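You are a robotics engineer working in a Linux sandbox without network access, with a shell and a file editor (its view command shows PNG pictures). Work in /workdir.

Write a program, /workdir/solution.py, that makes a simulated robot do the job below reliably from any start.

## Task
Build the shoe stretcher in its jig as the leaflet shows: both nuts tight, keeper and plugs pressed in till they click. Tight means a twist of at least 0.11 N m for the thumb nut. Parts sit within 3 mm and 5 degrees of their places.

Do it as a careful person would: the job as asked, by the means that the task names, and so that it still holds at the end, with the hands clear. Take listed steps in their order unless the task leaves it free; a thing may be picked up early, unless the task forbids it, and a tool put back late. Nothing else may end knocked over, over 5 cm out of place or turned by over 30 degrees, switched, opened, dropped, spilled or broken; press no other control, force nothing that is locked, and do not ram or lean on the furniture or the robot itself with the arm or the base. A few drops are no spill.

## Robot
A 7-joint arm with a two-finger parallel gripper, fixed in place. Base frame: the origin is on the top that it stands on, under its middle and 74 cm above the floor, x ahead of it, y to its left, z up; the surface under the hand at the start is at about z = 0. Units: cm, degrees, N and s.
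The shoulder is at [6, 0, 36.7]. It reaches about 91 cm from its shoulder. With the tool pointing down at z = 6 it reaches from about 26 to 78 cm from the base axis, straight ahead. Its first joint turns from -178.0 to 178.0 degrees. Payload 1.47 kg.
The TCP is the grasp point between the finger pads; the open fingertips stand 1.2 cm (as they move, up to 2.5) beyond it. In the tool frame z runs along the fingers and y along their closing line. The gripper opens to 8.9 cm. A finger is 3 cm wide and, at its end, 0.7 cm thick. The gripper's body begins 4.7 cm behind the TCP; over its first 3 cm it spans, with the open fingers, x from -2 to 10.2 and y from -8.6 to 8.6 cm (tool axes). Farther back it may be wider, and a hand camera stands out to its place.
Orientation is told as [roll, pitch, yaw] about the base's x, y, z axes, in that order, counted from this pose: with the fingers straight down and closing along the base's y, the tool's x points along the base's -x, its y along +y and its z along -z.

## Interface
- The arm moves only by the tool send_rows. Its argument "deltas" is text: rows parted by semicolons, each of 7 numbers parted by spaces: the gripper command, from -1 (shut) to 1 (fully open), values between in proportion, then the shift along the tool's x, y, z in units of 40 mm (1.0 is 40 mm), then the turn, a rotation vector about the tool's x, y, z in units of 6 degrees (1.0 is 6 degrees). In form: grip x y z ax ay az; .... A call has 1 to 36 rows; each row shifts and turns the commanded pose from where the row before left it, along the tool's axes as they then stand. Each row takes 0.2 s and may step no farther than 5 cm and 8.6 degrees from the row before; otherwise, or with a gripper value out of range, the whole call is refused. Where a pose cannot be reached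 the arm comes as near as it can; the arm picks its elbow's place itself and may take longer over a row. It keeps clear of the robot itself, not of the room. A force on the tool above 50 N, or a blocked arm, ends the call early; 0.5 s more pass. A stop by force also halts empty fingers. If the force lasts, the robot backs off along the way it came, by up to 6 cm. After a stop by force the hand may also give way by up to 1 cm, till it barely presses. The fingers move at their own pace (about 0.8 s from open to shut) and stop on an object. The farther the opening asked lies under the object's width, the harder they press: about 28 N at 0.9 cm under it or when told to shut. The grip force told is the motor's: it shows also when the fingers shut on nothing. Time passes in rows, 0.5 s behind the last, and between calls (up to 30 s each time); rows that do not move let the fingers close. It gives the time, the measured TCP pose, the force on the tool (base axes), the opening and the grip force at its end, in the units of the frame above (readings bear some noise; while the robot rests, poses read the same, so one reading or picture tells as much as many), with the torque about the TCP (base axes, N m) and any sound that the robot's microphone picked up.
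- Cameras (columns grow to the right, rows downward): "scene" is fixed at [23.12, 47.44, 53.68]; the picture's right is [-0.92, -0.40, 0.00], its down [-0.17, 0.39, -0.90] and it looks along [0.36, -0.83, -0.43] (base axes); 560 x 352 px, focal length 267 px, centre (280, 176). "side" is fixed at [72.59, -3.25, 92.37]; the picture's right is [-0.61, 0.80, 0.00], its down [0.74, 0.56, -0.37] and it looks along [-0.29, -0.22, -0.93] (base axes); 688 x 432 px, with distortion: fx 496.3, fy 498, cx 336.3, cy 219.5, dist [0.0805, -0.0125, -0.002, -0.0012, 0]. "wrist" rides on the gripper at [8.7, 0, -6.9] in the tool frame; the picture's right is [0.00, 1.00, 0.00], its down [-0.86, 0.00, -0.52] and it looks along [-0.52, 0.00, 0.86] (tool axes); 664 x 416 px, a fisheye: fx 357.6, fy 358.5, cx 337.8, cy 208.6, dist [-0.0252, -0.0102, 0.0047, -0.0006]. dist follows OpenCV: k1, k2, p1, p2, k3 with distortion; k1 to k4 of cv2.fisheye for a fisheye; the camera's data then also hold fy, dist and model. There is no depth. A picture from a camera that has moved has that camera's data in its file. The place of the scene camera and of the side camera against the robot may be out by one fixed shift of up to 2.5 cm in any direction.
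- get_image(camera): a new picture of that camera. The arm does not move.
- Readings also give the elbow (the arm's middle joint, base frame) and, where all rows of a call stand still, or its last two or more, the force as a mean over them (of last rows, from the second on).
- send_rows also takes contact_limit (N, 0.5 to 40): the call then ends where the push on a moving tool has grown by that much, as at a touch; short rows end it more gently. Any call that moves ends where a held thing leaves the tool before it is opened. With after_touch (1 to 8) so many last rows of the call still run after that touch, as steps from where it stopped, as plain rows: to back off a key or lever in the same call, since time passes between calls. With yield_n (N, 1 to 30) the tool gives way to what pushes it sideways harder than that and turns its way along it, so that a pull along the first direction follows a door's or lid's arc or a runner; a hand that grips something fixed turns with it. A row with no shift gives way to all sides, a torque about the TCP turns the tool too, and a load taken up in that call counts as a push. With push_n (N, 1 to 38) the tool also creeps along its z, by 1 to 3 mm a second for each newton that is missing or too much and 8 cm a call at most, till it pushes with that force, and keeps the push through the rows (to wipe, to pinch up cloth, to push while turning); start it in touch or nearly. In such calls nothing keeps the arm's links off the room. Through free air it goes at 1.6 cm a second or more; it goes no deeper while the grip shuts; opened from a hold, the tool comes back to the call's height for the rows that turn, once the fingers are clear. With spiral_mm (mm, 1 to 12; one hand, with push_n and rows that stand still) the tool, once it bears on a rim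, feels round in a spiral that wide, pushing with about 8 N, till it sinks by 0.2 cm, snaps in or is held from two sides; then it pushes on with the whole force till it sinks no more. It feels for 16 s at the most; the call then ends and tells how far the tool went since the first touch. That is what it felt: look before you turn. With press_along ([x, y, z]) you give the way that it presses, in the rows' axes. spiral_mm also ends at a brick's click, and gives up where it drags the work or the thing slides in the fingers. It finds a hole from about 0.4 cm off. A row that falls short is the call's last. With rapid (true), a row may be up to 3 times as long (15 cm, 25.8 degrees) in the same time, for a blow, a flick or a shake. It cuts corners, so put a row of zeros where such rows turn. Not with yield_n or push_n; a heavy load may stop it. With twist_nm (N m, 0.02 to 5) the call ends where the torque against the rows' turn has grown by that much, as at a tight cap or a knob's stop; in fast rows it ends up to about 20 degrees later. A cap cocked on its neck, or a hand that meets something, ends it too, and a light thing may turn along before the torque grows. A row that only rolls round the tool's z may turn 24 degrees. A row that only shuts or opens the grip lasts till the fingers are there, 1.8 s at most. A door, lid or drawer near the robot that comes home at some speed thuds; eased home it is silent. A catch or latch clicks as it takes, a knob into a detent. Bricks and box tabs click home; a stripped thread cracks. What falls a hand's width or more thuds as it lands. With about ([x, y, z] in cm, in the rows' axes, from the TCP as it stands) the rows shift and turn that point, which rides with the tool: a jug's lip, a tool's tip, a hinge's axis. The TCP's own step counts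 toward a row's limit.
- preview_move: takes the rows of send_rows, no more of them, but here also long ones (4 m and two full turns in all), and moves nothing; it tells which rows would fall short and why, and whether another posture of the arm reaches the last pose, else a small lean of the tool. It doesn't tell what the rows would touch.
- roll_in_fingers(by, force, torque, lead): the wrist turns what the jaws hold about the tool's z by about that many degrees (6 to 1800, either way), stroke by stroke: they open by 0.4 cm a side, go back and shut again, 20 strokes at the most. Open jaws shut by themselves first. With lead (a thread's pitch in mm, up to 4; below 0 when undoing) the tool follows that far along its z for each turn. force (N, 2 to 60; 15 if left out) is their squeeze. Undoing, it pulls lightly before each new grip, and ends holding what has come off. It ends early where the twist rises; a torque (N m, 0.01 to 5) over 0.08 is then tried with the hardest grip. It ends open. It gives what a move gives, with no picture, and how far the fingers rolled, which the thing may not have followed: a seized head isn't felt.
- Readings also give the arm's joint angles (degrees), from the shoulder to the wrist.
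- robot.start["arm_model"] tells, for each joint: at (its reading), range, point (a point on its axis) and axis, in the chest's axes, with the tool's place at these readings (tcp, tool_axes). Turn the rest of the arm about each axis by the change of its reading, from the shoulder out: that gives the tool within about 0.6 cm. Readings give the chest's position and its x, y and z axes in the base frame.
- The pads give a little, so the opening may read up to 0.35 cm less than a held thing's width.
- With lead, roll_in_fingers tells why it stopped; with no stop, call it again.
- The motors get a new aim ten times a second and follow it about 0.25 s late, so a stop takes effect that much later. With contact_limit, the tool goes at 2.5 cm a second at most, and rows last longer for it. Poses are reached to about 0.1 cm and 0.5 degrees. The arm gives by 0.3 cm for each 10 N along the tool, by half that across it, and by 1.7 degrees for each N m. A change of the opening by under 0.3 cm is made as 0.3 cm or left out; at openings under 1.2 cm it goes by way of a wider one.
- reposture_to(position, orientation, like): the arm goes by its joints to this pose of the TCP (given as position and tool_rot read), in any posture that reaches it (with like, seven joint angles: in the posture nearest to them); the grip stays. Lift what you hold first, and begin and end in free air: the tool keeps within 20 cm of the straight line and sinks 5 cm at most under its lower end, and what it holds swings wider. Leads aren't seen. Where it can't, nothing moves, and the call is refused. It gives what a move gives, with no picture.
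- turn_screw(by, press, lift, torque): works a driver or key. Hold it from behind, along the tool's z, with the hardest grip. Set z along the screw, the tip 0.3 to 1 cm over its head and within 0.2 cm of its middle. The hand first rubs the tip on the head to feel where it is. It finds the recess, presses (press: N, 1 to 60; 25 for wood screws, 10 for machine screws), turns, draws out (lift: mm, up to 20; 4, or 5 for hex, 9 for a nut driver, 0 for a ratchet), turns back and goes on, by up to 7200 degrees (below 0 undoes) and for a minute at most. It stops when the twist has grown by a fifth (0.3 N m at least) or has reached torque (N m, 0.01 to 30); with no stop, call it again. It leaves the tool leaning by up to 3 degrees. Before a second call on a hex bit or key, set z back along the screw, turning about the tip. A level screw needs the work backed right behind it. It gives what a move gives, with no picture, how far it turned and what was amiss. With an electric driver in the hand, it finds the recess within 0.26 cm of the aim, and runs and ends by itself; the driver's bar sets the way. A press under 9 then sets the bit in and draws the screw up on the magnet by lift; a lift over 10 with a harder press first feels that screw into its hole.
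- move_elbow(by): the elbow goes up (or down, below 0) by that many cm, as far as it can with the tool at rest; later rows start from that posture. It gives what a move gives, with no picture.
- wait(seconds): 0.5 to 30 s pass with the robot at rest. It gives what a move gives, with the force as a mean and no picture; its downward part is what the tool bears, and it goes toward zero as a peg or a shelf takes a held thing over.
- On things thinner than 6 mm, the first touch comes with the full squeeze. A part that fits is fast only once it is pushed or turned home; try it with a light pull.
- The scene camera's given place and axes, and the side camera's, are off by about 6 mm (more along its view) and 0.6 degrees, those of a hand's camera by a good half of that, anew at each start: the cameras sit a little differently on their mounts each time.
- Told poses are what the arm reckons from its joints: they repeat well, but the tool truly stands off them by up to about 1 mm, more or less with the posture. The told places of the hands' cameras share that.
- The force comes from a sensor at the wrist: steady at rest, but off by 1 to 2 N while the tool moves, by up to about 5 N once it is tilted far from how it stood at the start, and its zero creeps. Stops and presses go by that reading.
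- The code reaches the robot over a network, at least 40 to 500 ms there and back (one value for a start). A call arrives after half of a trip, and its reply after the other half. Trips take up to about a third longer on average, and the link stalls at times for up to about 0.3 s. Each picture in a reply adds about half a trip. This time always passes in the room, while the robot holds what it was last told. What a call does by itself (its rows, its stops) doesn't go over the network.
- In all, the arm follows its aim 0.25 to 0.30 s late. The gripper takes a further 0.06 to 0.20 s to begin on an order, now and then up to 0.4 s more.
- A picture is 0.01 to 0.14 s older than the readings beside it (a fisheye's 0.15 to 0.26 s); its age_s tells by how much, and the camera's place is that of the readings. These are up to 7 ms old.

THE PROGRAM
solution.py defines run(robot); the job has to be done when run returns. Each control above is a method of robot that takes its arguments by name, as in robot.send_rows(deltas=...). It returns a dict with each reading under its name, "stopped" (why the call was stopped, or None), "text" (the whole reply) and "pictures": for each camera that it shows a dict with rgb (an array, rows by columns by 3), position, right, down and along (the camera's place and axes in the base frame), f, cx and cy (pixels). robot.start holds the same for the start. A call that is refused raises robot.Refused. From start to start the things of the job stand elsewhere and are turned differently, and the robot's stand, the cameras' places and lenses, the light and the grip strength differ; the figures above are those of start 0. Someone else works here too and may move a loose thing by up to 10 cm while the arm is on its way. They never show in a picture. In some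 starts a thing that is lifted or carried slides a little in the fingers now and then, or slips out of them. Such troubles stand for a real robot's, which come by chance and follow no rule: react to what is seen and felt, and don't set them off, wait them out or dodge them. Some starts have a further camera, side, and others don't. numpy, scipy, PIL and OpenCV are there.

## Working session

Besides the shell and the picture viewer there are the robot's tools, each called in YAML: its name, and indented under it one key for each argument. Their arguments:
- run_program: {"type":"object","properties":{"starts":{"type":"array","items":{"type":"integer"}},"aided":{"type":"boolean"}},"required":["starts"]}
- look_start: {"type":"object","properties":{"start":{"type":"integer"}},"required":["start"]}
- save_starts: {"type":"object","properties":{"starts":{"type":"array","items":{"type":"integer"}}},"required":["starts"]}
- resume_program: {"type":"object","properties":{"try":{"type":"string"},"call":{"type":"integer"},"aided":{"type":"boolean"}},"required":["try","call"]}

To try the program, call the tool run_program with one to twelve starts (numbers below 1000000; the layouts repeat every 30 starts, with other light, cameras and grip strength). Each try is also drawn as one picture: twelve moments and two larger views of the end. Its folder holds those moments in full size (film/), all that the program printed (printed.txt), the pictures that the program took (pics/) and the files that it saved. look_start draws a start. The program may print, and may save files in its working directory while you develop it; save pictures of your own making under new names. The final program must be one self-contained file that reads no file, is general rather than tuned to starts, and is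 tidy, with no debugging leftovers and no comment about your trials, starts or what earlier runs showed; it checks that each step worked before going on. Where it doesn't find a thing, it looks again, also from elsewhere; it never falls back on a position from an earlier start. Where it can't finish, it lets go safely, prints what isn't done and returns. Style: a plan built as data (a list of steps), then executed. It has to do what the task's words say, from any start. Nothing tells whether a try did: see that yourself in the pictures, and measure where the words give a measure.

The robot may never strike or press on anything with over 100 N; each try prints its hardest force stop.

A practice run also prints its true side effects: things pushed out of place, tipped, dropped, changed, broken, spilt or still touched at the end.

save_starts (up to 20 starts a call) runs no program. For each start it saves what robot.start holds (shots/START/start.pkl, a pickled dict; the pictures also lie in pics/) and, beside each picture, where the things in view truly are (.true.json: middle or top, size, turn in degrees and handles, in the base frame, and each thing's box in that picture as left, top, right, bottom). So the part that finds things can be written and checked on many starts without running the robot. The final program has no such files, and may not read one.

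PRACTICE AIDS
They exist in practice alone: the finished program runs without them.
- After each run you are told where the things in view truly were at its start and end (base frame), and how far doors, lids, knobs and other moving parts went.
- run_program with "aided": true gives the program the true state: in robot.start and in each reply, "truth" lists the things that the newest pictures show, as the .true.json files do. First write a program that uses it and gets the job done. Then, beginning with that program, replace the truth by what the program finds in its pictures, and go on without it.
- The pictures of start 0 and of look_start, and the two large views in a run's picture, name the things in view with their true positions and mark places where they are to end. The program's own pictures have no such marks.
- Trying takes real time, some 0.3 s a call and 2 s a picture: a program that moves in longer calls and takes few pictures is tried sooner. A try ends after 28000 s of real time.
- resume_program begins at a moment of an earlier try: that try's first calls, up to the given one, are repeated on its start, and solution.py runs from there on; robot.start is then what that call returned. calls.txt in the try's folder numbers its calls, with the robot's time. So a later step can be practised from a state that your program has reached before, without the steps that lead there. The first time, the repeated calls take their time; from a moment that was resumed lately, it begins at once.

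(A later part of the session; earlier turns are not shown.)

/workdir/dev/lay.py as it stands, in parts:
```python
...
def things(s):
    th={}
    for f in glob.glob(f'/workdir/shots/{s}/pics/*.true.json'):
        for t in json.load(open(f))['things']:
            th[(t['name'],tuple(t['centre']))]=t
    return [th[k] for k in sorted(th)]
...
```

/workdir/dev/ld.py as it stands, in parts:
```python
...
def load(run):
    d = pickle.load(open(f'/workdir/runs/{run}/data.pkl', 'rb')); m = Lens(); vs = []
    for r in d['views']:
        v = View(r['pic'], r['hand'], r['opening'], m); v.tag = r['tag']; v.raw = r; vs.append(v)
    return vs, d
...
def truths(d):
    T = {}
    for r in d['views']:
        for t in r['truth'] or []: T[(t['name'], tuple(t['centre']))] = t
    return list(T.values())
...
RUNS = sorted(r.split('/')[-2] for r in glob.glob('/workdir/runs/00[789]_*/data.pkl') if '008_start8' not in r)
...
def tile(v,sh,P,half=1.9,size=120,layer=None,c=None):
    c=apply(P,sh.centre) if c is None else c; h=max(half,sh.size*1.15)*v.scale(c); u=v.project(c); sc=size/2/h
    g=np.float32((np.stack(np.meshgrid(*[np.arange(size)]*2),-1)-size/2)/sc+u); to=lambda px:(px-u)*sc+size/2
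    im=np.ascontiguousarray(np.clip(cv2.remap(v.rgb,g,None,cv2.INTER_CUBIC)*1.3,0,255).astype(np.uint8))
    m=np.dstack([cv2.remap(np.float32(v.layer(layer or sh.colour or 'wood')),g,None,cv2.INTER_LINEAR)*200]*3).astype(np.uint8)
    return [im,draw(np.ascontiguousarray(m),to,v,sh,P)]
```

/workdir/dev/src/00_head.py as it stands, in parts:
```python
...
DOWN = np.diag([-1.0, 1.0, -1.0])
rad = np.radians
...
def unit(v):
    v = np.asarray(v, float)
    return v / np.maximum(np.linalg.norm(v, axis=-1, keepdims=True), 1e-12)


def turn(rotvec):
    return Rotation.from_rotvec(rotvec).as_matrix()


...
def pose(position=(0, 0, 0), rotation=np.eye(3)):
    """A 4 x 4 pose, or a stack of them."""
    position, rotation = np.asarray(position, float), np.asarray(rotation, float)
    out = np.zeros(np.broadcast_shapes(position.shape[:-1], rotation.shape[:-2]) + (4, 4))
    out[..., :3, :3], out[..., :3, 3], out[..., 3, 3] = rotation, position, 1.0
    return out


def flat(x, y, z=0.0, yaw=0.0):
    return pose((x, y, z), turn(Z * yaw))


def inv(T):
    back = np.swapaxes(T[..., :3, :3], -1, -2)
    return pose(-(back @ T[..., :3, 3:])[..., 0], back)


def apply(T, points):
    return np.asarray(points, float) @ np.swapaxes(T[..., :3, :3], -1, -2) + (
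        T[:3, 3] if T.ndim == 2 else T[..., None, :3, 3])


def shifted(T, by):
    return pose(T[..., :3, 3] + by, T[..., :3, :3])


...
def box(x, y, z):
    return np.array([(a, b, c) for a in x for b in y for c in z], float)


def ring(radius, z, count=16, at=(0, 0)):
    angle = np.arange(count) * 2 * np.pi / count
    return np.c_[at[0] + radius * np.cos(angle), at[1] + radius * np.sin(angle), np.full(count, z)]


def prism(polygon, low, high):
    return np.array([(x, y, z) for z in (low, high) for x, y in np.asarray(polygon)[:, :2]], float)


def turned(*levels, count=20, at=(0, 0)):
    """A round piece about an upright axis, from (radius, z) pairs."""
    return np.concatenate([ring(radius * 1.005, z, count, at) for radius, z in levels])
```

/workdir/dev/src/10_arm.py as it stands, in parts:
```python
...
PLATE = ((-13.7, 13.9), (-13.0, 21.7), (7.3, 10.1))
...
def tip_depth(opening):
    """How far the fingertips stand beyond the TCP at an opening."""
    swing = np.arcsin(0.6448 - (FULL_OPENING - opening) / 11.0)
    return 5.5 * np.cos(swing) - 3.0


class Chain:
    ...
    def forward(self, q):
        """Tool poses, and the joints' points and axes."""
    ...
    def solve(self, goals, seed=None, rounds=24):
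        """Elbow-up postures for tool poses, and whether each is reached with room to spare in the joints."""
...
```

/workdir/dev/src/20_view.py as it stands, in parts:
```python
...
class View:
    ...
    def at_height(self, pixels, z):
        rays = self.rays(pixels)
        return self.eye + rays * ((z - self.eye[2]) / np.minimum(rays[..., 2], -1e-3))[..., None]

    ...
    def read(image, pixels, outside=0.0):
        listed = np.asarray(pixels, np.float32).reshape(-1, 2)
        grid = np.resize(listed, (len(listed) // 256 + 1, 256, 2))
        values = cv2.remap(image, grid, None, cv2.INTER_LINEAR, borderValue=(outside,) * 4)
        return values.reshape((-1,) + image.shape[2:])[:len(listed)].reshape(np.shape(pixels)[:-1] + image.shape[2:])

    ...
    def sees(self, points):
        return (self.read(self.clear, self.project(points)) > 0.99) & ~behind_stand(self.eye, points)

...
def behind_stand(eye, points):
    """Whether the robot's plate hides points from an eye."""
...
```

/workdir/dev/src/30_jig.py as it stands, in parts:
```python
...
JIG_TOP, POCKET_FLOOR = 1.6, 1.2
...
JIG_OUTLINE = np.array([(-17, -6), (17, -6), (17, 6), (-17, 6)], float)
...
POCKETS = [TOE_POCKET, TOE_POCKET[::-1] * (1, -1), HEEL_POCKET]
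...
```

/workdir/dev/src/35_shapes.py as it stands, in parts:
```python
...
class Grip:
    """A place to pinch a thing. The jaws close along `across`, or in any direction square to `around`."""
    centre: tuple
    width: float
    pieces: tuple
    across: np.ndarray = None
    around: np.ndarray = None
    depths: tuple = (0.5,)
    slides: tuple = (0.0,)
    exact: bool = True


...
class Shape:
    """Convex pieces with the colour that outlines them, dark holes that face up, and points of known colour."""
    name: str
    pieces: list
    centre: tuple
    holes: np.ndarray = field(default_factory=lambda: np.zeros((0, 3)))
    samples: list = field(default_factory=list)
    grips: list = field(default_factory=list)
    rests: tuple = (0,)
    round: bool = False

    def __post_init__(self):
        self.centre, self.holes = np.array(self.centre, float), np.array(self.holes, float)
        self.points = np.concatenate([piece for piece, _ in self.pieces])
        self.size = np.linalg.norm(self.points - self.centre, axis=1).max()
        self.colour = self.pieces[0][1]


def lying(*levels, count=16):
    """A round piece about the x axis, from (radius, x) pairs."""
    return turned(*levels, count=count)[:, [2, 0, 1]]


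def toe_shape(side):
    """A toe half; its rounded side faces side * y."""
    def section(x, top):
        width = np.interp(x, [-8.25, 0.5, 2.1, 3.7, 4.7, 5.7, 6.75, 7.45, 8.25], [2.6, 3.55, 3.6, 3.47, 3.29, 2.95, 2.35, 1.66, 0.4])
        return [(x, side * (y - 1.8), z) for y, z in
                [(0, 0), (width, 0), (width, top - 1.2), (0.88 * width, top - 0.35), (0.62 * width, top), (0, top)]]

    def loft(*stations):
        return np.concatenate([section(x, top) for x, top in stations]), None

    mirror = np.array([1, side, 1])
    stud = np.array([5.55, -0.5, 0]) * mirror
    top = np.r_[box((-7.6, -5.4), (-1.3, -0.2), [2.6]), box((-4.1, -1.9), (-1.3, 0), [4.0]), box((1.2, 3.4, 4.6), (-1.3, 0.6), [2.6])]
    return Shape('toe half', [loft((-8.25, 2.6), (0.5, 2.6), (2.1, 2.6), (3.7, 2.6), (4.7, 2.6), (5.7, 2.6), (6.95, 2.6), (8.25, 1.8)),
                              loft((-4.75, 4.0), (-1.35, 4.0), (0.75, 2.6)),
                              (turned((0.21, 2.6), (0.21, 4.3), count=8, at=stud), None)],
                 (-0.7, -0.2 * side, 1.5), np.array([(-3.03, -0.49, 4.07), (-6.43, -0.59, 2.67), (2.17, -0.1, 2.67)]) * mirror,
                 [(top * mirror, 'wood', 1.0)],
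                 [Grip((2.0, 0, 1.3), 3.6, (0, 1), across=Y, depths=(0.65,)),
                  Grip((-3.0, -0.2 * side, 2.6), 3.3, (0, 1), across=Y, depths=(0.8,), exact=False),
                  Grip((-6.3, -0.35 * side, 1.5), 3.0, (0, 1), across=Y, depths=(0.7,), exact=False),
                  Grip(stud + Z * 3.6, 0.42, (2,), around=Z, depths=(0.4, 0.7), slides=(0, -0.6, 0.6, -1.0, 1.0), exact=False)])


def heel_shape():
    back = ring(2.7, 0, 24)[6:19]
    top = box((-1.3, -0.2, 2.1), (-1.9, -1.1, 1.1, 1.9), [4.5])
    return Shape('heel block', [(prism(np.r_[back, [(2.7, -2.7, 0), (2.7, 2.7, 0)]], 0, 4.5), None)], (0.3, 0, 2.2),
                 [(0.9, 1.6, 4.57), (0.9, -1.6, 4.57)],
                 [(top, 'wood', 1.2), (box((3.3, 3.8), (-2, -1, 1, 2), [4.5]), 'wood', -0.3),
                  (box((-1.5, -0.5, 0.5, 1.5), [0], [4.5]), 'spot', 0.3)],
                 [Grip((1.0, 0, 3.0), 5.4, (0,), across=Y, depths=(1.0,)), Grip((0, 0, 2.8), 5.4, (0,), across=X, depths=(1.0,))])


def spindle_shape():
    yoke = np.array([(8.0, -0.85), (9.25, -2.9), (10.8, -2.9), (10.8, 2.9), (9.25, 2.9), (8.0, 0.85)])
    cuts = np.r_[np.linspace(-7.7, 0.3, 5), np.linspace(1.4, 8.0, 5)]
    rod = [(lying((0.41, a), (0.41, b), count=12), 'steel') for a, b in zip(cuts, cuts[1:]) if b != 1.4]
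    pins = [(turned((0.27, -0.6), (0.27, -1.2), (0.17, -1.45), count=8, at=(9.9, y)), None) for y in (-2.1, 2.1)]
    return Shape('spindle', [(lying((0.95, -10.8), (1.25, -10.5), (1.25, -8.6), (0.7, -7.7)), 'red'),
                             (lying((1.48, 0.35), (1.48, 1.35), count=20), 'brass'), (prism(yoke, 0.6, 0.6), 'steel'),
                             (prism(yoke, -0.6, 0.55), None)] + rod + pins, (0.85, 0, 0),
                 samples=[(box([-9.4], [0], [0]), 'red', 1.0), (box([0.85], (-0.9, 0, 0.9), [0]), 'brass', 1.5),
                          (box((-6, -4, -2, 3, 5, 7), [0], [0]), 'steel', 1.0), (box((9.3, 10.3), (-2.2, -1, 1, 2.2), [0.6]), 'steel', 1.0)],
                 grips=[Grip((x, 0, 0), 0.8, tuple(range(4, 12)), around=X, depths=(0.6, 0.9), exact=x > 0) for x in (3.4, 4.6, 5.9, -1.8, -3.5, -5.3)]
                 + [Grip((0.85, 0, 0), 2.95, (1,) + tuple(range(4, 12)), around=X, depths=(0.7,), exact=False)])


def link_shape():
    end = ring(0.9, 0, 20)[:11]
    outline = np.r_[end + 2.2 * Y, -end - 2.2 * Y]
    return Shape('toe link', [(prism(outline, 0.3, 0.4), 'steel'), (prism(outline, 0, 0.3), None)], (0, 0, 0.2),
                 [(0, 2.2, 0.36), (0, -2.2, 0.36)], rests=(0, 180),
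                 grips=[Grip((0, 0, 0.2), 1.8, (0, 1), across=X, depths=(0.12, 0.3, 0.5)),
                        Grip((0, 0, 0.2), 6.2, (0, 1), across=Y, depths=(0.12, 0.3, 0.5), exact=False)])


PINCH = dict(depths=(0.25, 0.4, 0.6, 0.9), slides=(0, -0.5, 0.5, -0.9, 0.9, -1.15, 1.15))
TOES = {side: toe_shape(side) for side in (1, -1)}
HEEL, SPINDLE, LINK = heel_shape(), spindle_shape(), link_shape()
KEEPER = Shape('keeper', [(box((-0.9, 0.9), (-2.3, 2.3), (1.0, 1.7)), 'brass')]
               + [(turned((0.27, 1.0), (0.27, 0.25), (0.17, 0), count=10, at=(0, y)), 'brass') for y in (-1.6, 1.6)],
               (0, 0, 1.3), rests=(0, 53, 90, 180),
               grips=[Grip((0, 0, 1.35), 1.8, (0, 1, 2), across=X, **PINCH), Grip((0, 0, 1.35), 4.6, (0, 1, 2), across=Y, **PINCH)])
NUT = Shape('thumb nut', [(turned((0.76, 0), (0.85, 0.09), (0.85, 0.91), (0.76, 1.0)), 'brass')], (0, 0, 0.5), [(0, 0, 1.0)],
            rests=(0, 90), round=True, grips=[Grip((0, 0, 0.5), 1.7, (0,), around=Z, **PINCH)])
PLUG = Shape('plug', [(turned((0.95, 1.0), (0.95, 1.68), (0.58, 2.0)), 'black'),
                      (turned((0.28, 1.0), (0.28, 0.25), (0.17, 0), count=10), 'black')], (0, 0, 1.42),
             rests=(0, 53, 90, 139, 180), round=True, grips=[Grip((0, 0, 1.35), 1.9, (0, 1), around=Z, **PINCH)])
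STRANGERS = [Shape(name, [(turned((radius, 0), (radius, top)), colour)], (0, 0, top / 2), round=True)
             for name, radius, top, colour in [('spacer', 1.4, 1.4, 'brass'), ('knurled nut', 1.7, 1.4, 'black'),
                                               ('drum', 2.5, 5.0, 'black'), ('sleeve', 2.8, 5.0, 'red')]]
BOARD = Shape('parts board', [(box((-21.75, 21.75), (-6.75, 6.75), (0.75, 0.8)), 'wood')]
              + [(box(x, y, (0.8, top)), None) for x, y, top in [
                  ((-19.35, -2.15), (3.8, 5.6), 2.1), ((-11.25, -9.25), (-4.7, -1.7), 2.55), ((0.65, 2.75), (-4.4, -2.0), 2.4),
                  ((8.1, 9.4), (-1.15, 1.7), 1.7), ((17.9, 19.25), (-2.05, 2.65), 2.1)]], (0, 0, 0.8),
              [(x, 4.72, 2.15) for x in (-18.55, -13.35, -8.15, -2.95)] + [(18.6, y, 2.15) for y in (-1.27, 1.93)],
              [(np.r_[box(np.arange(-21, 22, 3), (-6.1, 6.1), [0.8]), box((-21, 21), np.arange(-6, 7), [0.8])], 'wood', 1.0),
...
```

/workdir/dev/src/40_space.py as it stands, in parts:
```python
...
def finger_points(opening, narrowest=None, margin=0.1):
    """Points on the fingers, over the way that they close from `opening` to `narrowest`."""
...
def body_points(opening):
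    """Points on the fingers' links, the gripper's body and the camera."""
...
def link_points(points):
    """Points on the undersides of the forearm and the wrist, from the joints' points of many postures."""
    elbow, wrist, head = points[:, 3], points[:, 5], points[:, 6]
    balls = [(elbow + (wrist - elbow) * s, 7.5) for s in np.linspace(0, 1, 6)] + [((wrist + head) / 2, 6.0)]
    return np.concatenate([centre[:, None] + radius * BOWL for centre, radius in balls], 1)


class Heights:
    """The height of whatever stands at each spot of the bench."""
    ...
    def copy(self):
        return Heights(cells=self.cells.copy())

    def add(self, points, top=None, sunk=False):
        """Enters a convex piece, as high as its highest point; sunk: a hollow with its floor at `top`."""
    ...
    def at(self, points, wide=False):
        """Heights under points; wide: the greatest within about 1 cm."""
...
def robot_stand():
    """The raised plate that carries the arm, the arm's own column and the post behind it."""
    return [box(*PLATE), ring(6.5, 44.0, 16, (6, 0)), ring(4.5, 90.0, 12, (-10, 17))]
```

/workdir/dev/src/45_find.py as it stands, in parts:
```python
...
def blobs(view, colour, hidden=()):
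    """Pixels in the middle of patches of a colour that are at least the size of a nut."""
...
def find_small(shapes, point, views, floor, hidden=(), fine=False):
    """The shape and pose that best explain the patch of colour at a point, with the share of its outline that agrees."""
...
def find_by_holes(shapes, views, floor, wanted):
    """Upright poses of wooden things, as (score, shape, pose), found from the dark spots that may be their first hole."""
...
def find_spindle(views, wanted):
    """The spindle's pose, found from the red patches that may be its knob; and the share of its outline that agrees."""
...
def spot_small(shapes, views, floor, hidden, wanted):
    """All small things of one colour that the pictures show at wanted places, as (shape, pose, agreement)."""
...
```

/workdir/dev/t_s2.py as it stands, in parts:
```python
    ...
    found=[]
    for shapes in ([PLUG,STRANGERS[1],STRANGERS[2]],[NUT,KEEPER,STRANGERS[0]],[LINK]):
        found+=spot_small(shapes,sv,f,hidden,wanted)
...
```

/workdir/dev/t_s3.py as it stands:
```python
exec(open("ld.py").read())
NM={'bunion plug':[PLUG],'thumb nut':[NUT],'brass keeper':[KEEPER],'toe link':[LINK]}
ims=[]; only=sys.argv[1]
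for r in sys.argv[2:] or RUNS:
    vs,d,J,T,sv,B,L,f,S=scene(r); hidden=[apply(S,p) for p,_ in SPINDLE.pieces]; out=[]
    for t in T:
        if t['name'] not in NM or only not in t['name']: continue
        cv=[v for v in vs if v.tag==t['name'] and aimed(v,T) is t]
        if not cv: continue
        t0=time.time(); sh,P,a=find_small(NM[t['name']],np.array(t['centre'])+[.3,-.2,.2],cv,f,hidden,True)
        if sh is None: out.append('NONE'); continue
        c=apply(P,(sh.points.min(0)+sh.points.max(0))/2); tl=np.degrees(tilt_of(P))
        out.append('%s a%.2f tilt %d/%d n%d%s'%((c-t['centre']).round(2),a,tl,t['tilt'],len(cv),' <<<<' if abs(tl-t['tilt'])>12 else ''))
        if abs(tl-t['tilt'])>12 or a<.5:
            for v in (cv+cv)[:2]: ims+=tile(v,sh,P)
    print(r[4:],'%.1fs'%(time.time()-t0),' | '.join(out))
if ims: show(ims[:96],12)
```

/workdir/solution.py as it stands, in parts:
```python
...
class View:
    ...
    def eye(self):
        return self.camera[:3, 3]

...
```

```bash
cd /workdir/dev
cat > src/55_bench.py <<'E'
# ---------------------------------------------------------------- what is known of the bench

SPACER, KNURLED, DRUM, SLEEVE = STRANGERS
SMALL = {'steel': [LINK], 'brass': [NUT, KEEPER, SPACER], 'black': [PLUG, KNURLED]}
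LEAST_SCORE = {HEEL: 4.8, TOES[1]: 4.4, TOES[-1]: 4.4}


@dataclass(eq=False)
class Thing:
    shape: Shape
    pose: np.ndarray
    score: float = 0.0
    fitted: bool = False

    @property
    def middle(self):
        return apply(self.pose, self.shape.centre)

    def pieces(self, but=()):
        return [apply(self.pose, piece) for k, (piece, _) in enumerate(self.shape.pieces) if k not in but]

    def distance(self, points):
        """How far points lie from the thing's box."""
        local, corners = apply(inv(self.pose), points), self.shape.points
        return np.linalg.norm(local - np.clip(local, corners.min(0), corners.max(0)), axis=-1)


class Bench:
    """The jig, the fixtures round it and the things that lie about."""

    def __init__(self, jig, board, leaflet):
        self.jig, self.board, self.leaflet, self.things = jig, board, leaflet, []
        self.floor = Heights()
        self.floor.add(apply(jig, prism(JIG_OUTLINE, 0, JIG_TOP)))
        for pocket in POCKETS:
            self.floor.add(apply(jig, prism(pocket, 0, 0)), POCKET_FLOOR, sunk=True)
        for piece, _ in BOARD.pieces:
            self.floor.add(apply(board, piece))
        for hole in BOARD.holes:
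            self.floor.add(apply(board, hole + ring(0.45, 0, 8)), 1.0, sunk=True)
        self.fixtures = self.floor.copy()
        for piece in robot_stand() + leaflet_steps(leaflet) + [apply(jig, piece) for piece in NEXT_JOB]:
            self.fixtures.add(piece)

    def heights(self, *without):
        heights = self.fixtures.copy()
        for thing in self.things:
            for piece in [] if thing in without else thing.pieces():
                heights.add(piece)
        return heights

    def holds(self, points):
        """Whether points lie in this job's part of the bench."""
        x, y, _ = apply(inv(self.jig), points).T
        return (x > -53) & (x < 44.5) & (y > -31) & (y < 44) & (self.fixtures.at(points) < np.maximum(points[:, 2], 2.6) + 1.0) | (
            (abs(x + 5) < 45) & (abs(y) < 35) & (self.fixtures.at(points) == np.float32(PLATE[2][1])) & (points[:, 2] < 6)
            & (self.fixtures.at(points[:, None] + ring(4.0, 0, 8)).min(1) < 1))

    def loose(self, *shapes):
        return sorted((t for t in self.things if t.shape in shapes and not t.fitted), key=lambda t: -t.score)

    def overlaps(self, point, but=None):
        return any(thing.distance(point) < 0.25 for thing in self.things if thing is not but and thing.shape not in (SPINDLE, LINK))

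    def hiding(self, colour, but=None):
        """Pieces of known things that could be taken for a small thing of this colour."""
        return [piece for thing in self.things if thing is not but and (thing.fitted or thing.shape not in SMALL[colour])
                for piece, (_, own) in zip(thing.pieces(), thing.shape.pieces)
                if own == colour or own == 'steel' and colour == 'black' or own and thing.shape is SPINDLE]

    def notice_big(self, views):
        """Adds the spindle, the toe halves and the heel block where they are not known and the pictures show them."""
        known = [thing.shape for thing in self.things]
        if SPINDLE not in known:
            T, agreed = find_spindle(views, self.holds)
            if agreed > 0.35:
                self.things.append(Thing(SPINDLE, T, agreed))
        for shapes in ([toe for toe in TOES.values() if toe not in known], [HEEL] * (HEEL not in known)):
            for score, shape, T in find_by_holes(shapes, views, self.floor, self.holds) if shapes else []:
                if score > LEAST_SCORE[shape] and not self.loose(shape) and not self.overlaps(apply(T, shape.centre)):
                    self.things.append(Thing(shape, T, score))

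    def notice_small(self, views, centre=None, radius=np.inf, but=None):
        """Renews the loose small things round a centre from the pictures; without a centre, only adds to them."""
        def wanted(points):
            return self.holds(points) & (True if centre is None else np.linalg.norm((points - centre)[:, :2], axis=1) < radius)

        for colour, shapes in SMALL.items():
            if centre is not None:
                self.things = [t for t in self.things if t.fitted or t is but or t.shape not in shapes
                               or not wanted(t.middle[None])[0] or not all(self.shows(view, t.middle + Z * 0.5) for view in views)]
            for shape, T, agreed in spot_small(shapes, views, self.floor, self.hiding(colour), wanted):
                middle = apply(T, shape.centre)
                if not self.overlaps(middle) and all(np.linalg.norm(t.middle - middle) > 1.3 for t in self.things):
                    self.things.append(Thing(shape, T, agreed))
        for view in views:
            for point in view.at_height(blobs(view, 'red'), 3.0):
                if wanted(point[None])[0] and not self.loose(SLEEVE) and apply(inv(self.jig), point)[0] > 33:
                    shape, T, agreed = find_small([SLEEVE], point, views, self.floor)
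                    if agreed > 0.3 and not any(t.distance(T[:3, 3]) < 2 for t in self.loose(SPINDLE)):
                        self.things.append(Thing(SLEEVE, T, agreed))

    def shows(self, view, point):
        return view.sees(point) and in_sight(self.heights(), point, view.eye[None])[0]


def in_sight(heights, point, eyes, start=1.6):
    """For each eye, whether nothing stands between it and a point."""
    line = point + unit(eyes - point)[:, None] * np.arange(start, 16, 0.4)[:, None]
    return (line[..., 2] > heights.at(line)).all(1) & np.array([not behind_stand(eye, point) for eye in eyes])

E
python - <<'E'
s=open('src/40_space.py').read()
s+='''def leaflet_steps(T):
    """Boxes that cover a leaning leaflet and its stand."""
    return [apply(T, box((-21.4, 21.4), (y - 0.3, 20), [min(27, 2 * y + 1.6)])) for y in np.arange(0, 14, 0.5)]


NEXT_JOB = [box((44.5, 95), (-5, 24), [5.5]), box((52, 95), (-8, 24), [18]), box((43, 95), (23, 50), [27])]


'''
open('src/40_space.py','w').write(s)
s=open('src/35_shapes.py').read()
s=s.replace("[(0, 2.2, 0.36), (0, -2.2, 0.36)], rests=(0, 180),","[(0, 2.2, 0.36), (0, -2.2, 0.36)],")
open('src/35_shapes.py','w').write(s)
E
cat > t_n.py <<'E'
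exec(open("ld.py").read())
for r in RUNS:
    vs,d=load(r); J=d['jig']; T=truths(d)
    print(r, [(t['name'][:5],*apply(inv(J),np.array(t['centre']))[:2].round().astype(int).tolist()) for t in T if t['name'] not in('bunion plug','thumb nut','brass keeper','toe link','toe half','heel block','spreader spindle','parts board')])
E
python t_n.py
```

```text
007_start28 [('leafl', 2, 34), ('brass', 37, 12), ('knurl', 42, 18), ('sandi', 39, 3), ('shine', -73, 4), ('knurl', 44, 11)]
007_start3 [('leafl', 1, 34), ('brass', 37, 12), ('sandi', 39, 3), ('steel', 52, 15), ('leafl', 66, 34), ('knurl', 42, 18), ('steel', 61, 15), ('knurl', 44, 11), ('shine', -73, 4), ('rubbe', 48, 1)]
008_start12 [('leafl', -1, 35), ('brass', 37, 12), ('sandi', 38, 3), ('knurl', 42, 18), ('shine', -73, 4), ('knurl', 44, 11), ('rubbe', 47, 1)]
008_start20 [('leafl', -6, 35), ('sandi', 39, 3), ('brass', 37, 12), ('knurl', 44, 11), ('knurl', 42, 18), ('shine', -73, 4)]
008_start6 [('leafl', -2, 33), ('brass', 37, 12), ('knurl', 42, 18), ('leafl', 66, 34), ('steel', 52, 15), ('steel', 61, 15), ('sandi', 39, 3), ('knurl', 44, 11), ('rubbe', 47, 1)]
009_start10 [('sandi', 38, 3), ('leafl', -1, 35), ('brass', 37, 12), ('knurl', 42, 18), ('knurl', 44, 11), ('rubbe', 47, 1)]
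009_start11 [('leafl', -1, 35), ('brass', 37, 12), ('sandi', 39, 3), ('knurl', 43, 19), ('knurl', 44, 11), ('rubbe', 48, 1)]
009_start14 [('leafl', 1, 34), ('brass', 29, 5), ('sandi', 39, 4), ('knurl', 44, 12), ('knurl', 42, 19), ('rubbe', 48, 2)]
009_start15 [('leafl', -4, 34), ('sandi', 39, 3), ('brass', 37, 12), ('knurl', 43, 18), ('knurl', 44, 11), ('rubbe', 48, 1)]
009_start16 [('knurl', 42, 18), ('brass', 34, 11), ('knurl', 43, 10), ('steel', 52, 15), ('leafl', 65, 34), ('steel', 70, 15), ('steel', 61, 15), ('flang', 65, 15), ('leafl', -1, 33), ('sandi', 38, 2), ('rubbe', 47, 0)]
009_start19 [('leafl', -2, 33), ('brass', 38, 12), ('sandi', 39, 3), ('knurl', 43, 18), ('knurl', 45, 11), ('steel', 53, 15)]
009_start8 [('leafl', -3, 35), ('brass', 37, 12), ('sandi', 38, 3), ('knurl', 42, 19), ('knurl', 44, 11), ('rubbe', 47, 1)]
009_start9 [('leafl', 1, 36), ('brass', 37, 12), ('sandi', 39, 4), ('knurl', 42, 19), ('knurl', 44, 12), ('rubbe', 48, 2)]
```

```bash
cd /workdir/dev; python - <<'E'
s=open('src/55_bench.py').read()
a=s.index("        x, y, _ = apply(inv(self.jig), points).T"); b=s.index("    def loose(")
s=s[:a]+'''        x, y, _ = apply(inv(self.jig), points).T
        along, behind, _ = apply(inv(self.leaflet), points).T
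        return (x > -53) & (x < 45.5) & (y > -31) & (y < 44) & ((behind < 0) | (abs(along) > 21))

'''+s[b:]
a=s.index("        for view in views:\n            for point in view.at_height(blobs(view, 'red')"); b=s.index("def in_sight")
s=s[:a]+"\n\n"+s[b:]
s=s.replace("""SPACER, KNURLED, DRUM, SLEEVE = STRANGERS
SMALL = {'steel': [LINK], 'brass': [NUT, KEEPER, SPACER], 'black': [PLUG, KNURLED]}""","""SMALL = {'red': [SLEEVE], 'steel': [LINK], 'brass': [NUT, KEEPER, SPACER], 'black': [PLUG, KNURLED_NUT]}""")
s=s.replace("""        for colour, shapes in SMALL.items():
            if centre is not None:
                self.things = [t for t in self.things if t.fitted or t is but or t.shape not in shapes
                               or not wanted(t.middle[None])[0] or not all(self.shows(view, t.middle + Z * 0.5) for view in views)]
""","""        if centre is not None:
            heights, eyes = self.heights(), np.array([view.eye for view in views])
            for thing in self.loose(*sum(SMALL.values(), [])):
                top = thing.middle + Z * 0.5
                if (thing is not but and wanted(top[None])[0] and all(view.sees(top + ring(1.2, 0, 4)).all() for view in views)
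                        and in_sight(heights, top, eyes).all()):
                    self.things.remove(thing)
        for colour, shapes in SMALL.items():
""")
open('src/55_bench.py','w').write(s)

s=open('src/35_shapes.py').read()
a=s.index("STRANGERS = "); b=s.index("BOARD = ")
s=s[:a]+'''SPACER, KNURLED_NUT, SLEEVE = (Shape(name, [(turned((radius, 0), (radius, top)), colour)], (0, 0, top / 2), round=True)
                               for name, radius, top, colour in [('spacer', 1.4, 1.4, 'brass'), ('knurled nut', 1.7, 1.4, 'black'),
                                                                 ('sleeve', 2.8, 5.0, 'red')])
'''+s[b:]
s=s.replace("""    depths: tuple = (0.5,)
    slides: tuple = (0.0,)
    exact: bool = True
""","""    depths: tuple = (0.6, 0.4, 0.25)
    rough: float = 0.0
""")
s=s.replace('''The jaws close along `across`, or in any direction square to `around`."""''','''The jaws close along `across`, or in any direction square to `around`.

    The fingertips reach one of `depths` beyond the centre. A `rough` grip only serves to shift the thing.
    """''')
s=s.replace("""[Grip((2.0, 0, 1.3), 3.6, (0, 1), across=Y, depths=(0.65,)),
                  Grip((-3.0, -0.2 * side, 2.6), 3.3, (0, 1), across=Y, depths=(0.8,), exact=False),
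                  Grip((-6.3, -0.35 * side, 1.5), 3.0, (0, 1), across=Y, depths=(0.7,), exact=False),
                  Grip(stud + Z * 3.6, 0.42, (2,), around=Z, depths=(0.4, 0.7), slides=(0, -0.6, 0.6, -1.0, 1.0), exact=False)])""",
"""[Grip((2.0, 0, 1.25), 3.6, (0, 1), across=Y),
                  Grip((-2.6, -0.15 * side, 1.6), 3.3, (0, 1), across=Y, rough=0.3),
                  Grip((-6.0, -0.35 * side, 1.3), 3.0, (0, 1), across=Y, rough=1.5),
                  Grip(stud + Z * 3.6, 0.42, (2,), around=Z, rough=3.0)])""")
s=s.replace("(turned((0.21, 2.6), (0.21, 4.3), count=8, at=stud), None)]","(turned((0.21, 2.6), (0.21, 4.3), count=8, at=stud), 'steel')]")
s=s.replace("across=Y, depths=(1.0,)), Grip((0, 0, 2.8), 5.4, (0,), across=X, depths=(1.0,))])","across=Y, depths=(1.2, 0.4)),\n                  Grip((0, 0, 2.2), 5.4, (0,), across=X, depths=(1.0, 0.4))])")
s=s.replace("""around=X, depths=(0.6, 0.9), exact=x > 0) for x in (3.4, 4.6, 5.9, -1.8, -3.5, -5.3)]
                 + [Grip((0.85, 0, 0), 2.95, (1,) + tuple(range(4, 12)), around=X, depths=(0.7,), exact=False)])""",
"""around=X, depths=(0.9, 0.5), rough=max(0, -0.3 * x))
                        for x in (3.3, 4.8, -1.7, -3.5, -5.3)])""")
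s=s.replace("""across=X, depths=(0.12, 0.3, 0.5)),
                        Grip((0, 0, 0.2), 6.2, (0, 1), across=Y, depths=(0.12, 0.3, 0.5), exact=False)])""","""across=X, depths=(0.45, 0.3, 0.1)),
                        Grip((0, 0, 0.2), 6.2, (0, 1), across=Y, depths=(0.45, 0.3, 0.1), rough=1.0)])""")
s=s.replace("PINCH = dict(depths=(0.25, 0.4, 0.6, 0.9), slides=(0, -0.5, 0.5, -0.9, 0.9, -1.15, 1.15))\n","").replace(", **PINCH","")
s=s.replace("""    round: bool = False
""","""    round: bool = False
    alike: list = field(default_factory=lambda: [np.eye(4)])
""")
s=s.replace("""[(0, 2.2, 0.36), (0, -2.2, 0.36)],""","""[(0, 2.2, 0.36), (0, -2.2, 0.36)], alike=HALF_TURNS,""")
s=s.replace("rests=(0, 53, 90, 180),","rests=(0, 53, 90, 180), alike=HALF_TURNS,")
s=s.replace("rests=(0, 90), round=True, grips","rests=(0, 90), round=True, alike=[np.eye(4), pose(Z, DOWN)], grips")
s=s.replace("def lying(","HALF_TURNS = [np.eye(4), flat(0, 0, 0, np.pi)]\n\n\ndef lying(")
open('src/35_shapes.py','w').write(s)
E
cat > src/60_grasp.py <<'E'
# ---------------------------------------------------------------- choosing a grasp

SLIDES = (0, -0.6, 0.6, -1.15, 1.15)
PLAYS = ((0.7, 0.0), (0.4, 0.4), (0.22, 1.2))


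@dataclass
class Grasp:
    """The tool's poses, postures and openings where it takes a thing and where it lets go."""
    cost: float
    grip: Grip
    pick: np.ndarray
    q_pick: np.ndarray
    opening: float
    put: np.ndarray
    q_put: np.ndarray
    release: float


def pinches(grip, up):
    """Tool poses that take a grip, in the frame of a thing in which `up` is the vertical; and a cost for each."""
    if grip.around is None:
        closings = np.array([grip.across, -grip.across])
    else:
        level = np.cross(grip.around, up)
        first = unit(level) if np.linalg.norm(level) > 0.03 else Y
        closings = turn(rad(np.arange(0, 360, 15))[:, None] * grip.around) @ first
    closings = closings[(abs(closings @ up) < 0.55) & (abs(closings[:, 2]) < 0.95)]
    y = np.repeat(closings, 36, 0)
    pitch = np.tile(rad(np.arange(0, 360, 10)), len(closings))[:, None]
    down = unit(y * y[:, 2:] - Z)
    z = np.cos(pitch) * down + np.sin(pitch) * np.cross(y, down)
    axes = np.stack([np.cross(y, z), y, z], -1)[z @ up < -0.3]
    offsets = np.array([(slide, 0, depth - tip_depth(grip.width)) for depth in grip.depths for slide in SLIDES])
    costs = 0.5 * offsets[:, 0] ** 2 + 1.5 * (offsets[0, 2] - offsets[:, 2]) + grip.rough
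    tools = pose(np.array(grip.centre) + offsets @ np.swapaxes(axes, 1, 2), axes[:, None])
    return tools.reshape(-1, 4, 4), np.tile(costs, len(axes))


def lean_cost(tools):
    """Grows as the tool leans, and faster as its closing line leaves the level."""
    return (np.arccos(np.clip(-tools[..., 2, 2], -1, 1)) / rad(40)) ** 2 + (tools[..., 2, 1] / 0.3) ** 2


def widest_play(tools, grip, open_heights, shut_heights):
    """For each tool pose: the widest opening at which the fingers are free, and its cost, infinite if there is none."""
    openings, costs = np.zeros(len(tools)), np.full(len(tools), np.inf)
    left = np.flatnonzero(shut_heights.room(apply(tools, finger_points(grip.width + 0.3, grip.width + 0.1))) > 0.12)
    for play, cost in PLAYS:
        opening = max(grip.width + 2 * play, 1.3)
        free = np.minimum(open_heights.room(apply(tools[left], finger_points(opening))),
                          shut_heights.room(apply(tools[left], finger_points(opening, grip.width + 0.3)))) > 0.12
        openings[left[free]], costs[left[free]] = opening, cost
        left = left[~free]
    return openings, costs


def arm_cost(chain, tools, grip, heights):
    """For each tool pose: the posture, and its cost, infinite where the arm can't take it or meets something."""
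    q, reached = chain.solve(tools)
    room = np.minimum(heights.room(apply(tools, body_points(grip.width + 1.0)), True),
                      heights.room(link_points(chain.forward(q)[1]), True) - 0.5)
    costs = np.maximum(2 - room, 0) + 2 * np.maximum(abs(q[:, 6]) - rad(140), 0) + 3 * np.maximum(q[:, 3] - rad(160), 0)
    return q, np.where(reached & (room > 0.4), costs, np.inf)


def with_thing(heights, thing, but=()):
    heights = heights.copy()
    for piece in thing.pieces(but):
        heights.add(piece)
    return heights


def choose_grasp(chain, heights, thing, goals, rough=False, drop=0.0, lean=rad(60)):
    """The best grasp that takes a thing to one of the goal poses, among `heights` that leave the thing out; or None.

    The hand may let go `drop` above the goal, and lean by up to `lean` there.
    """
    best, whole = None, with_thing(heights, thing)
    for grip in (grip for grip in thing.shape.grips if rough or not grip.rough):
        holds, costs = pinches(grip, thing.pose[2, :3])
        leans = (goals[:, None, 2, :3] * -holds[:, :3, 2]).sum(-1).max(0)
        costs = costs + 0.6 * lean_cost(thing.pose @ holds) + lean_cost(goals[:, None] @ holds).min(0) * (0.6 if rough else 2.0)
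        order = np.argsort(costs)
        order, rest = order[leans[order] > np.cos(lean)], with_thing(heights, thing, grip.pieces)
        for first in range(0, len(order), 150):
            batch = order[first:first + 150]
            if best and costs[batch[0]] > best.cost:
                break
            picks = thing.pose @ holds[batch]
            openings, total = widest_play(picks, grip, whole, rest)
            free = np.flatnonzero(np.isfinite(total))
            if not len(free):
                continue
            q, strain = arm_cost(chain, picks[free], grip, whole)
            total = total[free] + costs[batch[free]] + strain
            for k in np.argsort(total)[:12]:
                if total[k] < (best.cost if best else np.inf):
                    puts = goals @ holds[batch[free[k]]]
                    puts = puts[puts[:, 2, 2] < -np.cos(lean)]
                    releases, extra = widest_play(shifted(puts, Z * drop), grip, heights, heights)
                    fit_in = np.flatnonzero(np.isfinite(extra))
                    if not len(fit_in):
                        continue
                    q_put, strain = arm_cost(chain, puts[fit_in], grip, heights)
                    extra = (0.5 * extra[fit_in] + strain + 0.05 * abs(q_put - q[k]).sum(1)
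                             + lean_cost(puts[fit_in]) - lean_cost(puts).min())
                    m = extra.argmin()
                    if total[k] + extra[m] < (best.cost if best else np.inf):
                        best = Grasp(total[k] + extra[m], grip, picks[free[k]], q[k], openings[free[k]],
                                     puts[fit_in[m]], q_put[m], releases[fit_in[m]])
    return best


def equivalents(shape, T):
    """All poses in which a shape fills the same place as at T."""
    spins = [flat(0, 0, 0, yaw) for yaw in rad(np.arange(0, 360, 15))] if shape.round else [np.eye(4)]
    return np.array([T @ spin @ flip for spin in spins for flip in shape.alike])


E
sed -i 's/STRANGERS\[1\],STRANGERS\[2\]/KNURLED_NUT/; s/STRANGERS\[0\]/SPACER/' t_s2.py; python -c "exec(open('ld.py').read())"
```

```text
(no output)
```

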